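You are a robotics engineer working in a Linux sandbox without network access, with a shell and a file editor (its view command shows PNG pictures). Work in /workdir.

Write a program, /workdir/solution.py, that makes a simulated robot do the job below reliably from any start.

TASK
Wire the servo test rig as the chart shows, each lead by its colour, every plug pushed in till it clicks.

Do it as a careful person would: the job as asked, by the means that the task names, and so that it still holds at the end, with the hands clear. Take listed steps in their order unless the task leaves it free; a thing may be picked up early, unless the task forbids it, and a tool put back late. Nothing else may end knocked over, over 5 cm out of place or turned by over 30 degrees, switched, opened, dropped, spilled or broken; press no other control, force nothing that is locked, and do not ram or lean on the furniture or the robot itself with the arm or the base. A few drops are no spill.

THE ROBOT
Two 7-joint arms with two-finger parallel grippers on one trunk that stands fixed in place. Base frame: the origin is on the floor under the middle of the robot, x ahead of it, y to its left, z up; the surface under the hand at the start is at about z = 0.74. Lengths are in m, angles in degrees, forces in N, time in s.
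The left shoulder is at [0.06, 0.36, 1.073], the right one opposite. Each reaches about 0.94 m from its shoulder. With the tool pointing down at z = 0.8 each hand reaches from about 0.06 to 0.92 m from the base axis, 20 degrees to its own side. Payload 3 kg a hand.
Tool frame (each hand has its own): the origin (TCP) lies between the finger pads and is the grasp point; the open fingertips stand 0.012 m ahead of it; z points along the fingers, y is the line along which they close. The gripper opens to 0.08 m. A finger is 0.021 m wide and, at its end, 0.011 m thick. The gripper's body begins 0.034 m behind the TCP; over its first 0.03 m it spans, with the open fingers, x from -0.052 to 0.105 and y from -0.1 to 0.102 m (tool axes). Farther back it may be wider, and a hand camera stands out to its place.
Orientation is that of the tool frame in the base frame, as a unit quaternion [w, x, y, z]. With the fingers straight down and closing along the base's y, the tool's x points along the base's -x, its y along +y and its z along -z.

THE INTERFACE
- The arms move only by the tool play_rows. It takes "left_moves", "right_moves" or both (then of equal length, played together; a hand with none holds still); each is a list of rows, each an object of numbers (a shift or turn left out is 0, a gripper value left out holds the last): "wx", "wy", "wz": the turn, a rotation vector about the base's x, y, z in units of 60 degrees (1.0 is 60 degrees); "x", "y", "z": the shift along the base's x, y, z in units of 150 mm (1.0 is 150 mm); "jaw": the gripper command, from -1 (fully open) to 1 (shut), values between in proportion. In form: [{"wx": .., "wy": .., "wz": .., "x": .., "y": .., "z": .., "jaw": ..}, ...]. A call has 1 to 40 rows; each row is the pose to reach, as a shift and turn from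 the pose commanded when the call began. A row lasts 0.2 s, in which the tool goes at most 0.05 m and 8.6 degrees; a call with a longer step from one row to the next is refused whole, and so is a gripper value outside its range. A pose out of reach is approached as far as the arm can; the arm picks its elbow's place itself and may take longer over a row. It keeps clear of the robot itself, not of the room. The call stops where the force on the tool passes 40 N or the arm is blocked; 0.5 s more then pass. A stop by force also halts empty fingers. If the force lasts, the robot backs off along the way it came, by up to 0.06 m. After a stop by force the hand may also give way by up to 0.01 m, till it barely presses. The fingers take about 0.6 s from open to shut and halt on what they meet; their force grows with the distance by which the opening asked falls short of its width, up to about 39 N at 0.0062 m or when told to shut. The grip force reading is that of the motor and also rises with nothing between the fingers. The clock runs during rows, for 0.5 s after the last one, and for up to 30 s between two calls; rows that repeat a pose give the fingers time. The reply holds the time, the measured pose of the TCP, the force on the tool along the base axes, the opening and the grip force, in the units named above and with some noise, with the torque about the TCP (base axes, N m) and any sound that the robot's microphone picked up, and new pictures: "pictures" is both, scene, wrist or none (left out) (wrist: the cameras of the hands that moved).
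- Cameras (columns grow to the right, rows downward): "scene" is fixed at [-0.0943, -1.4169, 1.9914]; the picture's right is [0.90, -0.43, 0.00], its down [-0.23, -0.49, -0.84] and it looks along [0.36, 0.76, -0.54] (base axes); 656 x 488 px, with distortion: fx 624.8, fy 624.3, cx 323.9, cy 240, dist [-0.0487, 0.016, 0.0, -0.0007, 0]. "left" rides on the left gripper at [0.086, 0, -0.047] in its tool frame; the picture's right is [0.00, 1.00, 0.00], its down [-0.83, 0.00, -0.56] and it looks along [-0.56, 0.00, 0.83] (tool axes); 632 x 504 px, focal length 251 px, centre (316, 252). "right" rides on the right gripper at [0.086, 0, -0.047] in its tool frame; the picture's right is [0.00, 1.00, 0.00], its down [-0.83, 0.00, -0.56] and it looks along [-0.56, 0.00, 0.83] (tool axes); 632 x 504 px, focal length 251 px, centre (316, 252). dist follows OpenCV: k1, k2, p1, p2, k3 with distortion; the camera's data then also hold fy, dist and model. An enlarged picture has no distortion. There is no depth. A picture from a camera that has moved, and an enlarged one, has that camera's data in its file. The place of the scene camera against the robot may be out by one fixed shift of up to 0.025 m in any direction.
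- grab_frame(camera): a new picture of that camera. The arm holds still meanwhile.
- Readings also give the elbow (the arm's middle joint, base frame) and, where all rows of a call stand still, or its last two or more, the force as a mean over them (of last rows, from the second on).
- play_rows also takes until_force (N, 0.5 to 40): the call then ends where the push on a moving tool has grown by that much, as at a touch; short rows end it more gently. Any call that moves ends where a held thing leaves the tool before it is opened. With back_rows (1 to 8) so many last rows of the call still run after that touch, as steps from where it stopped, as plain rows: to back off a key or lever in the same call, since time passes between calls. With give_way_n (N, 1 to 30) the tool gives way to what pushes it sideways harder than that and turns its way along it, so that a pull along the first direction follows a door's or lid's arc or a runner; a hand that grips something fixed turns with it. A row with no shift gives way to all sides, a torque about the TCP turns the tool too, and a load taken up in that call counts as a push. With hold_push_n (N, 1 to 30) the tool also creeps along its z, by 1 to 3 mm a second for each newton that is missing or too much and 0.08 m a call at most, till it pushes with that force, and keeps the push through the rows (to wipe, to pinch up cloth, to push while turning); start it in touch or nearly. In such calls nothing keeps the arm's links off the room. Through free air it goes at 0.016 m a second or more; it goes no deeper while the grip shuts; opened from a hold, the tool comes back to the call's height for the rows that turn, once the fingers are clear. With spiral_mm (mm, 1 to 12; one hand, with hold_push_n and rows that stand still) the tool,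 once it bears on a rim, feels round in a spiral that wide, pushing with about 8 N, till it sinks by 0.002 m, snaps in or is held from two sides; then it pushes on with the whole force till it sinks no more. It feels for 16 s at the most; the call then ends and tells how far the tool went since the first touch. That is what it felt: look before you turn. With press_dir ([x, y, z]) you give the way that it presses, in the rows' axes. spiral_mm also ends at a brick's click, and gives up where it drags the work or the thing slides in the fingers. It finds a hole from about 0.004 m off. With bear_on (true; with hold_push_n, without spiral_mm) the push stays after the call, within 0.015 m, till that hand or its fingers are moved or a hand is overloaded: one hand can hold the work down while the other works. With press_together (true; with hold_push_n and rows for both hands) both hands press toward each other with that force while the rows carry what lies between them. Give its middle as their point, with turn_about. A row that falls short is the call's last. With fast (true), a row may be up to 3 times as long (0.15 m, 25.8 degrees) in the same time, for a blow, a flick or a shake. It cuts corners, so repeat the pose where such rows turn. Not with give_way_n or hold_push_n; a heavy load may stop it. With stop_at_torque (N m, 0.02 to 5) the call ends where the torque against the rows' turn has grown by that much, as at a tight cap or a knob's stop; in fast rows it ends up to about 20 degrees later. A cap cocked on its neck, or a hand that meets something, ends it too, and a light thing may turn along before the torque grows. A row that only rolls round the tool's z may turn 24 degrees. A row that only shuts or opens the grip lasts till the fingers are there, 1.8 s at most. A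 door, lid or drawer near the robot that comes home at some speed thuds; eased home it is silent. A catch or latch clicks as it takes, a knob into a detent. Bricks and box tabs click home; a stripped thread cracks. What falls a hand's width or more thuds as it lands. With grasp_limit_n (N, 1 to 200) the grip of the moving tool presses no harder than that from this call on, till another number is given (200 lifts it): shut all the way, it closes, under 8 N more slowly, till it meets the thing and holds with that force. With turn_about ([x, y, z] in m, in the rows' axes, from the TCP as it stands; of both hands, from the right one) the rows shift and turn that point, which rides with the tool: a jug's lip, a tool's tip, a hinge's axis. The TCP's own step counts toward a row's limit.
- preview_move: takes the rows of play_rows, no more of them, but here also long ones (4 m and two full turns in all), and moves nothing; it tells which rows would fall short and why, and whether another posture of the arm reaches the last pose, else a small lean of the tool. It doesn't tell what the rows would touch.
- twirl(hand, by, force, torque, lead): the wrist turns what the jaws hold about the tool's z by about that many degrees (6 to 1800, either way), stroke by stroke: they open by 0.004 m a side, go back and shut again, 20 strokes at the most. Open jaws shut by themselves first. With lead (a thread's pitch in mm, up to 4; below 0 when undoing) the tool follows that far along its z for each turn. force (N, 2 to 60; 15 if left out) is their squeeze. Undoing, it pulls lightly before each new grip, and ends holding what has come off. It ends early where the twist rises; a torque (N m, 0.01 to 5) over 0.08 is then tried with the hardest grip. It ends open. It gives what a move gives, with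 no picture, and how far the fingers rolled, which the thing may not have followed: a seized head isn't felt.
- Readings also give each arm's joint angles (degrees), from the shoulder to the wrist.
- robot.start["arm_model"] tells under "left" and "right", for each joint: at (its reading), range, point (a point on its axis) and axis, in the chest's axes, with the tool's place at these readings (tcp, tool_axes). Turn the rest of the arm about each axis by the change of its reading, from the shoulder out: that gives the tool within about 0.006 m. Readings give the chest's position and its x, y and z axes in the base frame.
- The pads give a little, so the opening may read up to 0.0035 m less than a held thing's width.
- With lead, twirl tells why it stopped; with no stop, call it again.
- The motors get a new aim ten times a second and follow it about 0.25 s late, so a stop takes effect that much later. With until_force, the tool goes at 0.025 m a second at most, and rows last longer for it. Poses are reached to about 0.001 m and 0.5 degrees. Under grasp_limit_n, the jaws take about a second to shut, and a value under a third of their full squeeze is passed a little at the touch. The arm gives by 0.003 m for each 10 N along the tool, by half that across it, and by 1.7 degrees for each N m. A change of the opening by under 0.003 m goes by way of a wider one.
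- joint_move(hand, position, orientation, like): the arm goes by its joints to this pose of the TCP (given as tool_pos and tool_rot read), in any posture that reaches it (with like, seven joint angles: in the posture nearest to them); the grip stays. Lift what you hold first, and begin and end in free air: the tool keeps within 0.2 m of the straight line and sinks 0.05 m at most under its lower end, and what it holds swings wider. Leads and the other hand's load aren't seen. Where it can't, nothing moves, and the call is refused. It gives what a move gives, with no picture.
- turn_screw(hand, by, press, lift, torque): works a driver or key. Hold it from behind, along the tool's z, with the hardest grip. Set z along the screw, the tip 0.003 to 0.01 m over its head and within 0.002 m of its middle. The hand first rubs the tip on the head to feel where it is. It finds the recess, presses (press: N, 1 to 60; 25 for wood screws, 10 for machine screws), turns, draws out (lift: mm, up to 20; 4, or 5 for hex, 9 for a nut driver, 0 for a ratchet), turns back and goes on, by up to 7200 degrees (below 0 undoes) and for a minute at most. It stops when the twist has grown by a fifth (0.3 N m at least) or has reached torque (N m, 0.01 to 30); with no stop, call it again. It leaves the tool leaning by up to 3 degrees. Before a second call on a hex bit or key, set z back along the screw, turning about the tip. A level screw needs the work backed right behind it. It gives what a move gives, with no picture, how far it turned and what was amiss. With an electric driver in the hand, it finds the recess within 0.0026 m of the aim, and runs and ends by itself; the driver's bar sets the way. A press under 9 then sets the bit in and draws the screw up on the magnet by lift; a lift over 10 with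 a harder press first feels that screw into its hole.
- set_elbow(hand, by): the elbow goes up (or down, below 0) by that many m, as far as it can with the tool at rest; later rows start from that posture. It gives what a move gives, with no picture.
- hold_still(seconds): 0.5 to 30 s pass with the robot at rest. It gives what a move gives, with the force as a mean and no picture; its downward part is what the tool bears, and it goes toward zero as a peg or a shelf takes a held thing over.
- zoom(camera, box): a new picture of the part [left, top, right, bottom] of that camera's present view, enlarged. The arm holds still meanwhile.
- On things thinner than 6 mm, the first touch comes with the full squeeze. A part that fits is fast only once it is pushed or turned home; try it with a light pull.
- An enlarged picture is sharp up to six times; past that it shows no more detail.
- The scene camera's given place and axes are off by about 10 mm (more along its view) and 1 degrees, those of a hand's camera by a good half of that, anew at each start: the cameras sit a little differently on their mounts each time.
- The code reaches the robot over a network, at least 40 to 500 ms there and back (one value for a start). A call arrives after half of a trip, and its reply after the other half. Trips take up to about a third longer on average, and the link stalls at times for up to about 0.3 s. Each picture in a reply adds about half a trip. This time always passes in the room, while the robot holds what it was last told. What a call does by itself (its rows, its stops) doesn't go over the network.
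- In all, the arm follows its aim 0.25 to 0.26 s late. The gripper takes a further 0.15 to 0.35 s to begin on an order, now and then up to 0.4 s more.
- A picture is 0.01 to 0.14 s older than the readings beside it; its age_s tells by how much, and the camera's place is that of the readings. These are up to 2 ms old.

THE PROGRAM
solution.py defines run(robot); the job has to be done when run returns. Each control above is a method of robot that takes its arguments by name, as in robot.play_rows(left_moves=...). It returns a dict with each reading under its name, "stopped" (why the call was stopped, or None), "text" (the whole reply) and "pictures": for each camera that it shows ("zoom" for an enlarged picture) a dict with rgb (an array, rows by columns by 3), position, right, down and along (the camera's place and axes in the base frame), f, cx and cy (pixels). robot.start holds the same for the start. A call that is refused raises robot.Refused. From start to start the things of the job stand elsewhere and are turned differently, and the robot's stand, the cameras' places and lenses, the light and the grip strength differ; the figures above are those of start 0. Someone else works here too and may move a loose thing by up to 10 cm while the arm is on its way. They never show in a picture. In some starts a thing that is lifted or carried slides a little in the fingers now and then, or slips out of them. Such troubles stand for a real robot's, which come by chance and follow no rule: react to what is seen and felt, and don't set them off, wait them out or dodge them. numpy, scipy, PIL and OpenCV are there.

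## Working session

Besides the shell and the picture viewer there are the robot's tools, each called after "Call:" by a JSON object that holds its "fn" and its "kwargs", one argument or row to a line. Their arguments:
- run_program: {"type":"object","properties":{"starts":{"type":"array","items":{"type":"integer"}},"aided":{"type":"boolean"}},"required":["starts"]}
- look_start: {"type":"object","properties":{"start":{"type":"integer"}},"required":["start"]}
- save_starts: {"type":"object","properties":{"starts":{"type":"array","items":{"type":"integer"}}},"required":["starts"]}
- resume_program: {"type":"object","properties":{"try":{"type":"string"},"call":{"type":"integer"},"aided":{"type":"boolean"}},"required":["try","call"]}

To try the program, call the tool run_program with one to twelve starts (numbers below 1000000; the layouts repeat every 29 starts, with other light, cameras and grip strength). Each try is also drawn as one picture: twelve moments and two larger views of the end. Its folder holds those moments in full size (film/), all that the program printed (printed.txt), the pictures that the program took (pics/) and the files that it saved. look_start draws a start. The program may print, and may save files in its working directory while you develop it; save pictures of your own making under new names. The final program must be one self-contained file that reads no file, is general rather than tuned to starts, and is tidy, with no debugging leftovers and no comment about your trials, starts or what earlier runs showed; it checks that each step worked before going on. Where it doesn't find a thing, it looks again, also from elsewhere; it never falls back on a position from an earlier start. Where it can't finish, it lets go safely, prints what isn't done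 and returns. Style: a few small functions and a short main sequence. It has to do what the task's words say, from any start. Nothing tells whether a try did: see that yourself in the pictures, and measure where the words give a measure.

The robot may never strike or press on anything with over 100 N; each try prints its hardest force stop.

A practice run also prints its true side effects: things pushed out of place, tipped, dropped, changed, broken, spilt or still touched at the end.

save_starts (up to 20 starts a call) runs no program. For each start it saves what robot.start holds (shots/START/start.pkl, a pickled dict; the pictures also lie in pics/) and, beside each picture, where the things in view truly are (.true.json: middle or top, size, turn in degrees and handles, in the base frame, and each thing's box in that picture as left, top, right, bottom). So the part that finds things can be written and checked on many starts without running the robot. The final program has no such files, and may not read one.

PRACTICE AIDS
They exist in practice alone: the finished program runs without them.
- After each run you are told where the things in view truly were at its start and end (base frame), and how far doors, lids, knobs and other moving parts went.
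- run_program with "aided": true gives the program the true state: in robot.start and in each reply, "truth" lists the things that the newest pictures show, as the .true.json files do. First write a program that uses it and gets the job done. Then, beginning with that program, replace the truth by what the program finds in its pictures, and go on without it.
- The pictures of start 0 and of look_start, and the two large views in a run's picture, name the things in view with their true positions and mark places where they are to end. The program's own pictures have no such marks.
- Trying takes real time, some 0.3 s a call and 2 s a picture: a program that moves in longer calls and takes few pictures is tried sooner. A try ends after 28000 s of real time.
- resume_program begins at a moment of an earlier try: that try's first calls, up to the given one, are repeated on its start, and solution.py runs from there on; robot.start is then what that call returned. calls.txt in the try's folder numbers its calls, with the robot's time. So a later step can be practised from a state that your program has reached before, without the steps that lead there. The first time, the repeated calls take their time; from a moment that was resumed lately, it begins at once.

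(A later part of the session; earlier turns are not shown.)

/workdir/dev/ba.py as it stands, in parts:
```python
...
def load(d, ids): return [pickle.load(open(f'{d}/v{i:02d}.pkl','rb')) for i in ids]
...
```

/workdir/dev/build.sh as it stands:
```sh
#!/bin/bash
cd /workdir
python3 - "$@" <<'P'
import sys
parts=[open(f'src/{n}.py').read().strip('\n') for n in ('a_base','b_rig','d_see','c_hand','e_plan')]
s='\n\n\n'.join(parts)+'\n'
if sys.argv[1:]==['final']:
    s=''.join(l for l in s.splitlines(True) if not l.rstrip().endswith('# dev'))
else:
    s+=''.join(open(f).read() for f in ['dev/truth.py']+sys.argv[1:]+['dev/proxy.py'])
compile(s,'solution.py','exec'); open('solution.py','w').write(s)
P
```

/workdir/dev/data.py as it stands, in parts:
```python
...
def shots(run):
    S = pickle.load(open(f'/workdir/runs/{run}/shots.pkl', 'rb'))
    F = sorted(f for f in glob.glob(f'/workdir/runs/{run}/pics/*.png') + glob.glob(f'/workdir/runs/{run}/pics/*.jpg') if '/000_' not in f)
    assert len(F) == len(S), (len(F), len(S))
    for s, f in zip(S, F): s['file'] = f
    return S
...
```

View /workdir/pics/m.png

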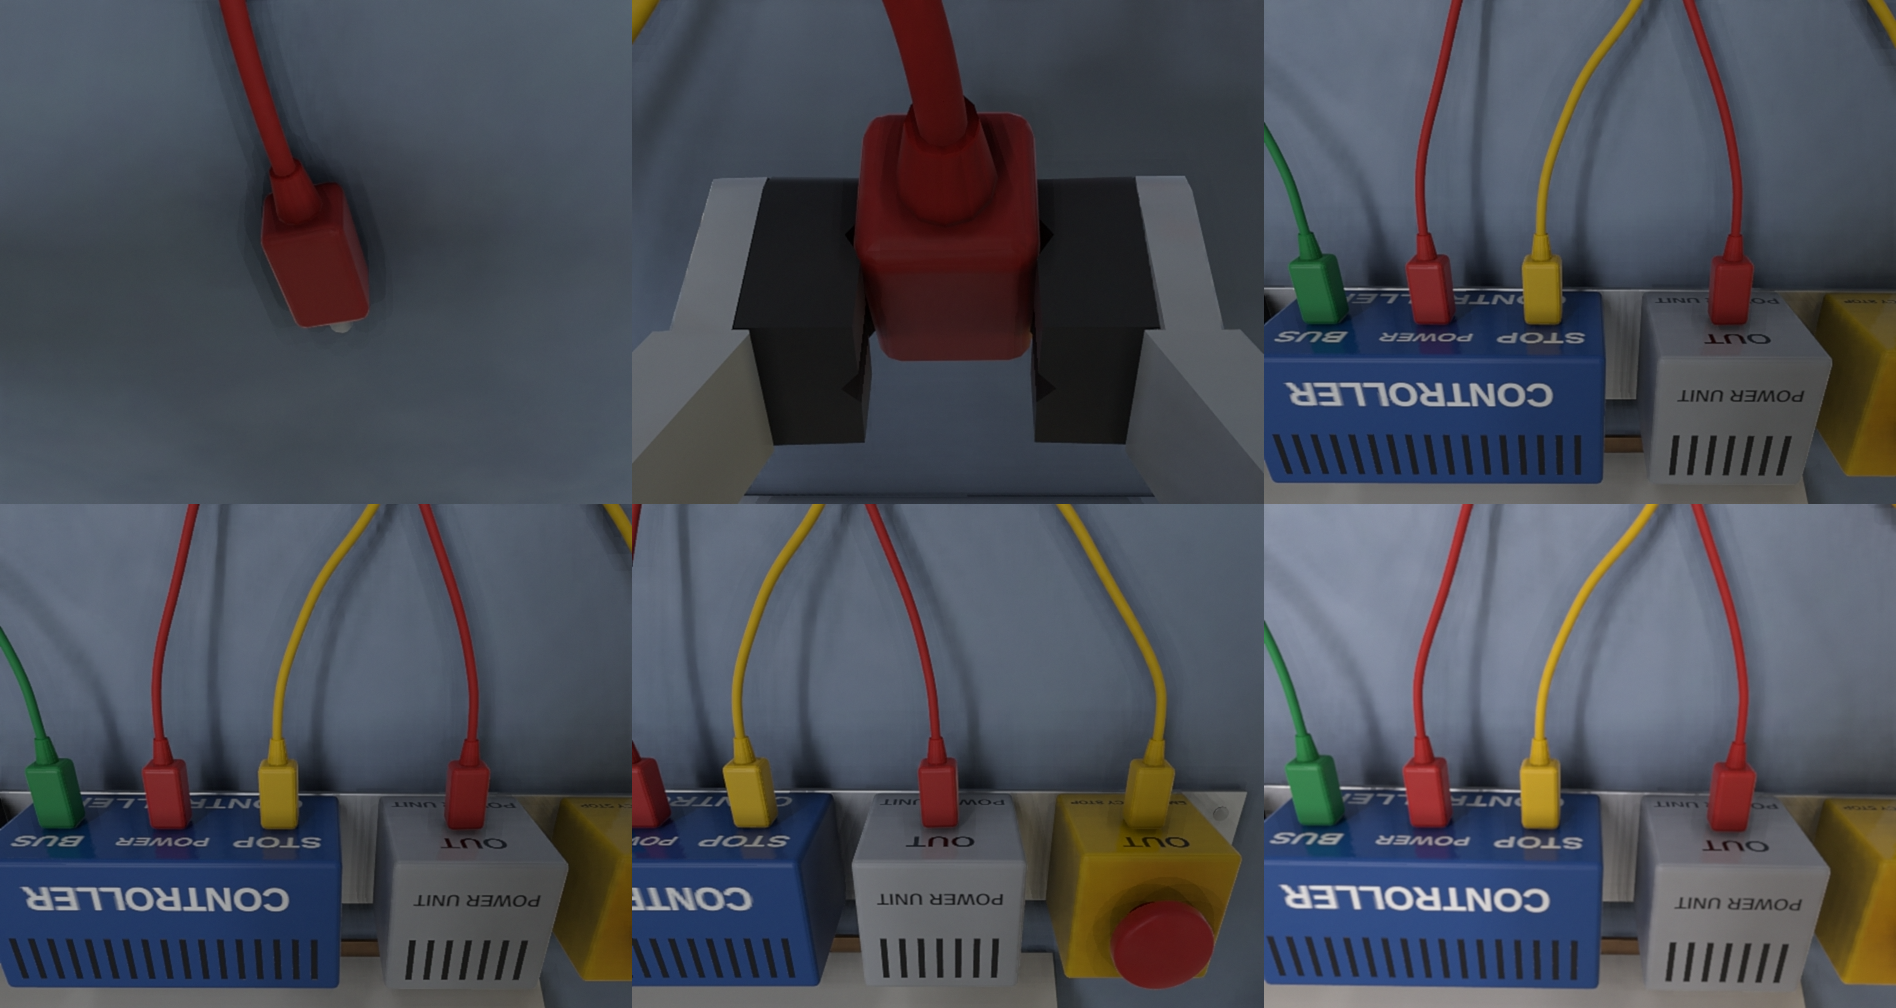

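```bash
cd /workdir && cat dev/truth.py dev/proxy.py | head -90; ls runs/022_start3; head -c 2500 runs/022_start3/printed.txt
```

```text
TIPS = dict(white=.014, green=.014, yellow=.015, red=.011)
TPlug = namedtuple("TPlug", "middle yaw pitch")
def twrap(a): return (a + 180) % 360 - 180
def true_plugs(colour, truth=None):
    out = []
    for t in (truth or ROBOT.truth or []):
        if t['name'].startswith(colour) and t['name'].endswith('plug') and 'yaw' in t:
            yaw, pitch = twrap(t['yaw'] + 90), t.get('tilt', 90) - 90
            out.append(TPlug(np.array(t['centre']) + turn(yaw, pitch)[:, 0] * (0.005 - TIPS[colour] / 2), yaw, pitch))
    return out
import pickle as _pickle, time as _time
_logf = open('log.txt', 'w')
def log(*a):
    print(*[np.round(x, 4).tolist() if isinstance(x, np.ndarray) else round(float(x), 4) if isinstance(x, float) else x for x in a], file=_logf, flush=True)
class Proxy:
    def __init__(s, robot):
        s.r, s.start, s.Refused, s.last, s.shots, s.n, s.tag = robot, robot.start, robot.Refused, robot.start, [], 0, ''
        s.elbow_ = 0; s.truth = robot.start.get('truth'); s.calls = open('moves.txt', 'w')
    def __getattr__(s, name):
        def call(**kw):
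            r = getattr(s.r, name)(**kw)
            if name != 'preview_move': s.n += 1
            if 'truth' in r: s.truth = r['truth']
            if 'clock' in r:
                s.last = r
                h = 'left' if 'left_moves' in kw or kw.get('hand') == 'left' else 'right'
                extra = [l for l in r['text'].split('\n') if not l.startswith(('left_', 'right_', 'chest', 'clock', 'truth', 'left joints', 'right joints', 'stop'))]
                s.elbow = max(getattr(s, 'elbow_', 0), r['left_elbow'][1]); s.elbow_ = s.elbow
                if any(('reach' in l or 'leant' in l or 'heard' in l and 'snap' not in l) for l in extra): log('   !', s.n, [l[:160] for l in extra])
                print(s.n, r['clock'], h[0], r[h + '_tool_pos'], 'F', r[h + '_force'], 'w', r[h + '_grip_width'], 'j', [round(a) for a in r[h + '_joint angles']], (r['stopped'] or '')[:110], *extra, file=s.calls, flush=True)
                if r['stopped'] and 'as much as was asked' not in r['stopped'] and 'it sank' not in r['stopped']: log('   !!', s.n, r['stopped'][:150])
            for k, p in (r.get('pictures') or {}).items():
                h = kw.get('camera', k)
                meta = {a: b for a, b in p.items() if a != 'rgb'}
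                import inspect
                who = [f.function for f in inspect.stack()[1:5]]
                s.shots.append(dict(meta, n=s.n, kind=k, side=h, who=who, tag=s.tag, pos=s.last.get(h + '_tool_pos'), rot=s.last.get(h + '_tool_rot'), width=s.last.get(h + '_grip_width'), truth=s.truth,
                                    tone=HANDS[h].bench_tone if h in HANDS else None, mount=HANDS[h].mount.copy() if h in HANDS else None, rig=HANDS[h].rig.pose if h in HANDS and HANDS[h].rig else None))
                _pickle.dump(s.shots, open('shots.pkl', 'wb'))
            return r
        return call
HANDS = {}
_init = Hand.__init__
def _hook(self, robot, side):
    _init(self, robot, side); HANDS[side] = self
Hand.__init__ = _hook
_run = run
def run(robot):
    global ROBOT
    ROBOT = Proxy(robot); t = _time.time()
    try: _run(ROBOT)
    finally: log('real time', round(_time.time() - t), 'calls', ROBOT.n, 'pictures', len(ROBOT.shots), 'elbow', ROBOT.elbow_)
calls.txt
film
film.png
log.txt
moves.txt
pics
printed.txt
shots.pkl
solution.py
```

```bash
cd /workdir && cat > dev/skew.py <<'E'
import glob,pickle,collections,numpy as np
hist=collections.Counter(); odd=[]
for f in sorted(glob.glob('runs/0*/shots.pkl')):
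    try: shots=pickle.load(open(f,'rb'))
    except Exception: continue
    tr=collections.defaultdict(list)
    for s in shots:
        for t in s.get('truth') or []:
            if t['name'].endswith('plug') and 'yaw' in t and t['centre'][0]>0.747 and abs(t['centre'][2]-0.782)<0.003:
                tr[t['name'].split()[0],round(t['centre'][1]/0.02)].append((s['n'],t['centre'],t['yaw'],t.get('tilt')))
    for k,v in tr.items():
        hist[k[0],v[-1][2],v[-1][1][0]]+=1
        if any(abs(a[2]+90)>=2 for a in v): odd.append((f,k,v))
print(sorted(hist.items()))
for f,k,v in odd[:25]:
    u=[]
    for a in v:
        if not u or u[-1][1:]!=a[1:]: u.append(a)
    print(f.split('/')[1],k[0],u,'last n',v[-1][0])
E
python3 dev/skew.py
```

```text
[(('green', -90.0, 0.752), 52), (('green', -90.0, 0.753), 47), (('green', -89.0, 0.752), 1), (('red', -91.0, 0.75), 1), (('red', -91.0, 0.751), 2), (('red', -90.0, 0.75), 4), (('red', -90.0, 0.751), 85), (('red', -89.0, 0.75), 1), (('red', -89.0, 0.751), 3), (('red', -88.0, 0.75), 1), (('red', -88.0, 0.751), 1), (('white', -91.0, 0.752), 2), (('white', -90.0, 0.752), 67), (('white', -90.0, 0.753), 25), (('white', -89.0, 0.752), 9), (('yellow', -170.0, 0.753), 1), (('yellow', -91.0, 0.753), 4), (('yellow', -90.0, 0.752), 1), (('yellow', -90.0, 0.753), 96), (('yellow', -89.0, 0.753), 3), (('yellow', 90.0, 0.753), 1)]
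018_start1 white [(244, [0.752, -0.003, 0.782], -90.0, 89), (321, [0.752, -0.003, 0.782], -89.0, 89), (346, [0.752, -0.003, 0.782], -89.0, 90), (388, [0.751, -0.005, 0.782], -85.0, 90), (458, [0.751, -0.004, 0.782], -86.0, 90), (466, [0.751, -0.005, 0.782], -85.0, 90), (481, [0.751, -0.004, 0.782], -85.0, 90), (489, [0.751, -0.005, 0.782], -84.0, 90), (504, [0.751, -0.005, 0.782], -85.0, 90), (512, [0.75, -0.005, 0.782], -84.0, 90), (541, [0.75, -0.005, 0.782], -85.0, 90), (573, [0.753, -0.003, 0.782], -90.0, 90)] last n 584
018_start27 red [(386, [0.75, 0.065, 0.782], -88.0, 91)] last n 419
019_start100 yellow [(418, [0.753, 0.063, 0.782], 90.0, 90)] last n 477
019_start100 yellow [(466, [0.753, 0.235, 0.781], -170.0, 91)] last n 477
019_start46 red [(301, [0.751, 0.144, 0.782], -88.0, 91)] last n 312
022_start12 red [(306, [0.751, 0.066, 0.782], -92.0, 90), (325, [0.751, 0.066, 0.782], -91.0, 90), (336, [0.751, 0.065, 0.782], -91.0, 90)] last n 354
022_start14 red [(333, [0.75, 0.066, 0.782], -92.0, 91), (350, [0.75, 0.066, 0.782], -91.0, 91)] last n 382
```

```bash
cd /workdir && cut -c1-200 runs/018_start1/log.txt | tail -42; sed -n '/^5[4-7][0-9] /p' runs/018_start1/moves.txt | cut -c1-170; grep -n "snap" runs/018_start27/moves.txt runs/019_start46/moves.txt | cut -c1-260 | tail -16
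```

```text
   push 427 power unit OUT True [-0.0035, -0.0005, 0.001] 0.0151
gaps 432 red [(True, [1.0, 1.07]), (True, [1.0, 1.88])]
gaps 434 red [(True, [1.0, 0.95]), (True, [1.0, 1.75])]
gaps 436 green [(True, [0.99, 1.66]), (False, [0.0, -14.19])]
gaps 439 white [(True, [1.0, 2.12]), (False, [0.0, -13.19])]
gaps 442 yellow [(True, [0.98, 1.58]), (True, [0.99, 1.95])]
find 445 green 1 [(0.53, -183, -211, -61)]
find 448 green 1 [(0.83, -181, -219, -63)]
   grasp 454 right [0.5812, -0.1012, 0.757] yaw -64.8418 ok True [0.0004, -0.0, 0.0005] width 0.0149
   held 458 right 0.838 0.0149 25.7005 [0.0163, 0.0007, -0.0099]
gaps 466 green [(True, [0.99, 0.81]), (False, [0.0, -13.23])]
find 468 green 1 [(0.59, -187, -213, -61)]
find 471 green 1 [(0.84, -187, -219, -63)]
   grasp 477 right [0.5765, -0.1008, 0.757] yaw -63.8188 ok True [0.0002, 0.0004, -0.0007] width 0.0149
   held 481 right 0.7998 0.0154 21.8704 [0.0163, 0.0007, -0.0091]
gaps 489 green [(True, [1.0, 1.0]), (False, [0.0, -13.18])]
find 491 green 1 [(0.5, -193, -210, -62)]
find 494 green 1 [(0.83, -191, -220, -62)]
   grasp 500 right [0.5722, -0.1025, 0.757] yaw -64.398 ok True [0.0005, -0.0001, 0.0005] width 0.0154
   held 504 right 0.8201 0.0154 23.9507 [0.0163, 0.0013, -0.0101]
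gaps 512 green [(True, [1.0, 0.94]), (False, [0.0, -13.24])]
find 514 green 1 []
find 517 green 1 [(0.71, -196, -218, -65)]
find 520 green 1 []
find 522 green 1 [(0.52, -42, -469, 96), (0.53, -195, -219, -71)]
find 524 white 1 [(0.97, -169, -301, -40), (0.51, -194, -244, 71), (0.68, -134, -545, 96)]
   grasp 529 right [0.5933, -0.1856, 0.757] yaw -39.8842 ok True [-0.0003, -0.0006, -0.0004] width 0.0152
   held 533 right 0.9854 0.0151 8.6258 [0.0027, -0.0001, -0.0129]
gaps 541 white [(True, [0.99, 2.99]), (False, [0.0, -13.2])]
find 543 white 1 [(0.99, -207, -275, -54)]
   grasp 548 right [0.556, -0.1595, 0.757] yaw -53.8287 ok True [-0.0001, 0.0005, -0.0004] width 0.0154
   held 552 right 0.9955 0.0148 11.4457 [0.0037, -0.0001, -0.0122]
   push 558 base servo OUT True [-0.001, 0.0002, 0.0007] 0.0148
gaps 563 white [(True, [0.99, 3.06]), (True, [1.0, 1.03])]
   grasp 567 right [0.7432, -0.0031, 0.7912] yaw 0.349 ok True [0.0004, 0.0001, 0.0005] width 0.0149
   again 568 wrist servo IN False
gaps 573 white [(True, [0.98, 1.61]), (True, [0.98, 1.63])]
gaps 576 red [(True, [1.0, 1.09]), (True, [1.0, 1.88])]
gaps 578 green [(True, [0.99, 1.7]), (False, [0.0, -14.18])]
gaps 581 white [(True, [0.97, 1.53]), (True, [1.0, 0.89])]
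gaps 584 yellow [(True, [0.96, 1.52]), (True, [0.98, 1.83])]
real time 1341 calls 585 pictures 125 elbow 0.4187
540 840.9 r [0.7422, -0.0795, 0.9517] F [0.5, -0.1, -0.3] w 0.03 j [26, 43, -5, 72, 5, 68, 20] 
542 843.0 r [0.6485, -0.0556, 0.9866] F [-0.6, 0.4, -0.6] w 0.08 j [25, 41, -1, 68, 11, 94, 22] 
544 847.1 r [0.5446, -0.1424, 0.8274] F [0.6, 0.1, -0.1] w 0.0338 j [51, 23, -24, 132, -13, 25, 95] 
546 848.8 r [0.5566, -0.1597, 0.7824] F [0.1, -0.4, 0.0] w 0.0338 j [48, 31, -23, 130, -11, 19, 92] 
547 850.7 r [0.5559, -0.159, 0.7566] F [-0.6, -0.9, -0.2] w 0.0338 j [47, 35, -22, 129, -10, 16, 93] 
548 852.0 r [0.5559, -0.159, 0.7566] F [0.1, -1.1, -0.1] w 0.0154 j [47, 35, -22, 129, -10, 16, 93] 
549 853.2 r [0.5562, -0.1596, 0.785] F [0.6, -0.5, -0.2] w 0.0157 j [48, 30, -23, 131, -11, 19, 92] 
550 854.3 r [0.5555, -0.1593, 0.8065] F [0.3, 1.0, -0.8] w 0.0148 j [49, 27, -24, 131, -12, 22, 92] 
551 857.0 r [0.6512, -0.1576, 0.8077] F [0.0, -0.2, 0.6] w 0.0148 j [13, 39, 6, 101, -1, 50, 18] 
553 859.2 r [0.7187, -0.157, 0.7939] F [-0.1, 0.3, 0.2] w 0.0148 j [19, 43, -2, 104, -9, 21, 25] 
554 860.5 r [0.729, -0.1566, 0.7926] F [-0.9, 0.9, 0.1] w 0.0148 j [18, 44, -1, 101, -8, 22, 24] 
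555 861.5 r [0.729, -0.1582, 0.7926] F [1.0, 0.0, 0.0] w 0.0148 j [18, 44, -1, 101, -8, 21, 24] 
556 862.6 r [0.7289, -0.1565, 0.7924] F [-0.5, 0.1, -0.7] w 0.0148 j [18, 44, -1, 101, -9, 22, 24] 
557 863.7 r [0.7298, -0.1573, 0.7936] F [0.2, -0.1, -0.9] w 0.0148 j [18, 44, -1, 101, -8, 22, 25] 
558 867.8 r [0.7469, -0.1569, 0.7937] F [-1.6, 0.6, 0.5] w 0.0148 j [17, 47, 0, 95, -7, 28, 23] stopped in row 10 (right hand): it sank and bears again, or is held from t
559 868.9 r [0.7469, -0.1569, 0.7936] F [0.0, 0.4, -0.6] w 0.0298 j [17, 47, 0, 95, -7, 28, 23] 
560 870.6 r [0.7394, -0.1566, 0.8433] F [0.3, 0.7, -1.3] w 0.0298 j [17, 40, 0, 98, -7, 31, 23] 
561 871.7 r [0.7393, -0.1564, 0.8699] F [1.5, 0.6, -0.6] w 0.0298 j [17, 37, 0, 99, -7, 33, 22] 
562 873.2 r [0.7399, -0.0803, 0.952] F [0.3, 0.5, 0.7] w 0.0298 j [19, 42, 4, 73, -2, 68, 23] 
564 875.0 r [0.7429, -0.0027, 0.8611] F [0.3, 0.1, -0.2] w 0.0298 j [29, 48, -1, 81, -11, 38, 36] 
565 876.3 r [0.743, -0.004, 0.8162] F [-0.1, 0.0, -0.6] w 0.0298 j [29, 52, -1, 80, -11, 34, 37] 
566 878.2 r [0.7437, -0.003, 0.7917] F [-0.2, -0.9, 0.6] w 0.0298 j [29, 56, -1, 79, -11, 33, 37] 
567 879.5 r [0.7436, -0.003, 0.7917] F [0.0, -0.5, 0.0] w 0.0149 j [29, 56, -1, 79, -11, 33, 37] 
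568 890.3 r [0.7459, -0.0025, 0.7921] F [-0.8, 0.2, 0.7] w 0.0149 j [30, 56, -2, 76, -11, 36, 37] stopped in row 10 (right hand): it sank and bears again, or is held from
569 891.3 r [0.746, -0.0025, 0.7923] F [0.5, 0.1, -0.6] w 0.0302 j [30, 56, -2, 76, -11, 36, 37] 
570 893.0 r [0.7378, -0.0023, 0.8419] F [0.0, 0.5, 0.0] w 0.0302 j [30, 50, -2, 81, -11, 38, 37] 
571 894.1 r [0.738, -0.0024, 0.8698] F [0.3, 0.3, 0.6] w 0.0302 j [30, 47, -2, 82, -11, 40, 37] 
572 895.8 r [0.7408, -0.0799, 0.9522] F [-0.1, 0.0, -1.2] w 0.0302 j [20, 43, 4, 72, -2, 68, 23] 
574 899.2 r [0.5187, -0.3606, 1.0496] F [1.2, 0.2, -1.3] w 0.0302 j [5, -14, -4, 137, -2, 57, 1] 
575 901.8 l [0.7393, 0.1791, 0.9513] F [-0.1, 0.1, -0.4] w 0.0799 j [21, 36, -8, 84, 6, 63, 11] 
577 904.3 l [0.7402, -0.0222, 0.9512] F [-0.1, 0.0, -1.0] w 0.0799 j [31, 57, -4, 48, 5, 78, 28] 
579 908.2 l [0.5202, 0.3607, 1.0497] F [0.1, -0.3, 0.4] w 0.0799 j [19, -14, -18, 137, -5, 57, 4] 
runs/018_start27/moves.txt:126:165 273.2 l [0.7478, 0.1131, 0.7918] F [-1.1, 0.1, 0.3] w 0.0149 j [36, 50, -17, 92, 15, 26, 13] stopped in row 10 (left hand): it sank and bears again, or is held from two sides; the commanded pose is now t the left tool went si
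runs/018_start27/moves.txt:158:205 336.7 l [0.7448, 0.2853, 0.7912] F [0.9, 0.6, -0.3] w 0.015 j [11, 43, -4, 106, 3, 15, 5] stopped in row 10 (left hand): it sank and bears again, or is held from two sides; the commanded pose is now t the left tool went since
runs/018_start27/moves.txt:222:283 463.1 r [0.7467, -0.0528, 0.7919] F [0.2, 1.3, 0.0] w 0.0146 j [27, 52, -3, 85, -8, 30, 32] stopped in row 10 (right hand): it sank and bears again, or is held from two sides; the commanded pose is now  the right tool went si
runs/018_start27/moves.txt:238:303 498.5 r [0.748, -0.2066, 0.7914] F [-0.8, 0.4, 0.2] w 0.0152 j [14, 45, -1, 100, -7, 22, 19] stopped in row 10 (right hand): it sank and bears again, or is held from two sides; the commanded pose is now  the right tool went s
runs/018_start27/moves.txt:267:339 557.5 r [0.7473, 0.0177, 0.7913] F [-1.7, -1.0, 0.3] w 0.0152 j [36, 59, -9, 73, 0, 37, 32] stopped in row 10 (right hand): it sank and bears again, or is held from two sides; the commanded pose is now  the right tool went si
runs/018_start27/moves.txt:284:360 594.1 r [0.7466, -0.1624, 0.7913] F [-1.7, -0.1, 1.0] w 0.015 j [32, 48, -17, 97, 18, 24, 7] stopped in row 10 (right hand): it sank and bears again, or is held from two sides; the commanded pose is now  the right tool went s
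runs/018_start27/moves.txt:301:381 631.2 l [0.7467, 0.0649, 0.7916] F [-1.4, -0.2, -0.3] w 0.0147 j [41, 54, -20, 87, 17, 29, 17] stopped in row 10 (left hand): it sank and bears again, or is held from two sides; the commanded pose is now t the left tool went 
runs/018_start27/moves.txt:320:404 670.4 l [0.7461, 0.1951, 0.7908] F [-0.4, -0.4, -1.2] w 0.0153 j [25, 46, -12, 100, 11, 22, 8] stopped in row 10 (left hand): it sank and bears again, or is held from two sides; the commanded pose is now t the left tool went 
runs/019_start46/moves.txt:110:147 261.4 l [0.7461, 0.063, 0.7909] F [-0.3, 0.5, 0.3] w 0.015 j [39, 53, -17, 86, 13, 30, 18] stopped in row 10 (left hand): it sank and bears again, or is held from two sides; the commanded pose is now t the left tool went sinc
runs/019_start46/moves.txt:126:167 295.9 l [0.7463, 0.2349, 0.791] F [-0.5, -0.8, -0.8] w 0.0146 j [19, 44, -8, 103, 6, 18, 8] stopped in row 10 (left hand): it sank and bears again, or is held from two sides; the commanded pose is now t the left tool went sin
runs/019_start46/moves.txt:143:188 335.2 r [0.7465, -0.1033, 0.792] F [-1.2, -0.7, 0.3] w 0.0145 j [20, 49, 1, 91, -11, 27, 30] stopped in row 10 (right hand): it sank and bears again, or is held from two sides; the commanded pose is now  the right tool went s
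runs/019_start46/moves.txt:161:210 372.7 r [0.746, -0.2572, 0.7903] F [-0.7, -1.2, -0.6] w 0.0151 j [7, 44, 1, 102, -8, 21, 15] stopped in row 10 (right hand): it sank and bears again, or is held from two sides; the commanded pose is now  the right tool went s
runs/019_start46/moves.txt:177:230 405.5 r [0.7449, -0.0326, 0.7912] F [-1.5, -0.1, 0.2] w 0.015 j [37, 54, -13, 83, 5, 31, 27] stopped in row 10 (right hand): it sank and bears again, or is held from two sides; the commanded pose is now  the right tool went s
runs/019_start46/moves.txt:195:252 445.9 r [0.7448, -0.2135, 0.7917] F [-2.1, -0.8, 0.7] w 0.0147 j [25, 46, -13, 100, 15, 24, 3] stopped in row 10 (right hand): it sank and bears again, or is held from two sides; the commanded pose is now  the right tool went
runs/019_start46/moves.txt:213:274 482.5 l [0.7457, 0.0149, 0.791] F [-1.2, 0.4, 0.0] w 0.0149 j [43, 58, -20, 79, 15, 34, 22] stopped in row 10 (left hand): it sank and bears again, or is held from two sides; the commanded pose is now t the left tool went sin
runs/019_start46/moves.txt:231:296 518.7 l [0.7459, 0.1447, 0.7913] F [-1.3, -0.5, -0.4] w 0.0153 j [34, 49, -17, 95, 17, 24, 9] stopped in row 10 (left hand): it sank and bears again, or is held from two sides; the commanded pose is now t the left tool went s
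```

```bash
cd /workdir && dev/build.sh final && cmp solution.py dev/final_v1.py && echo same
```

```text
same
```

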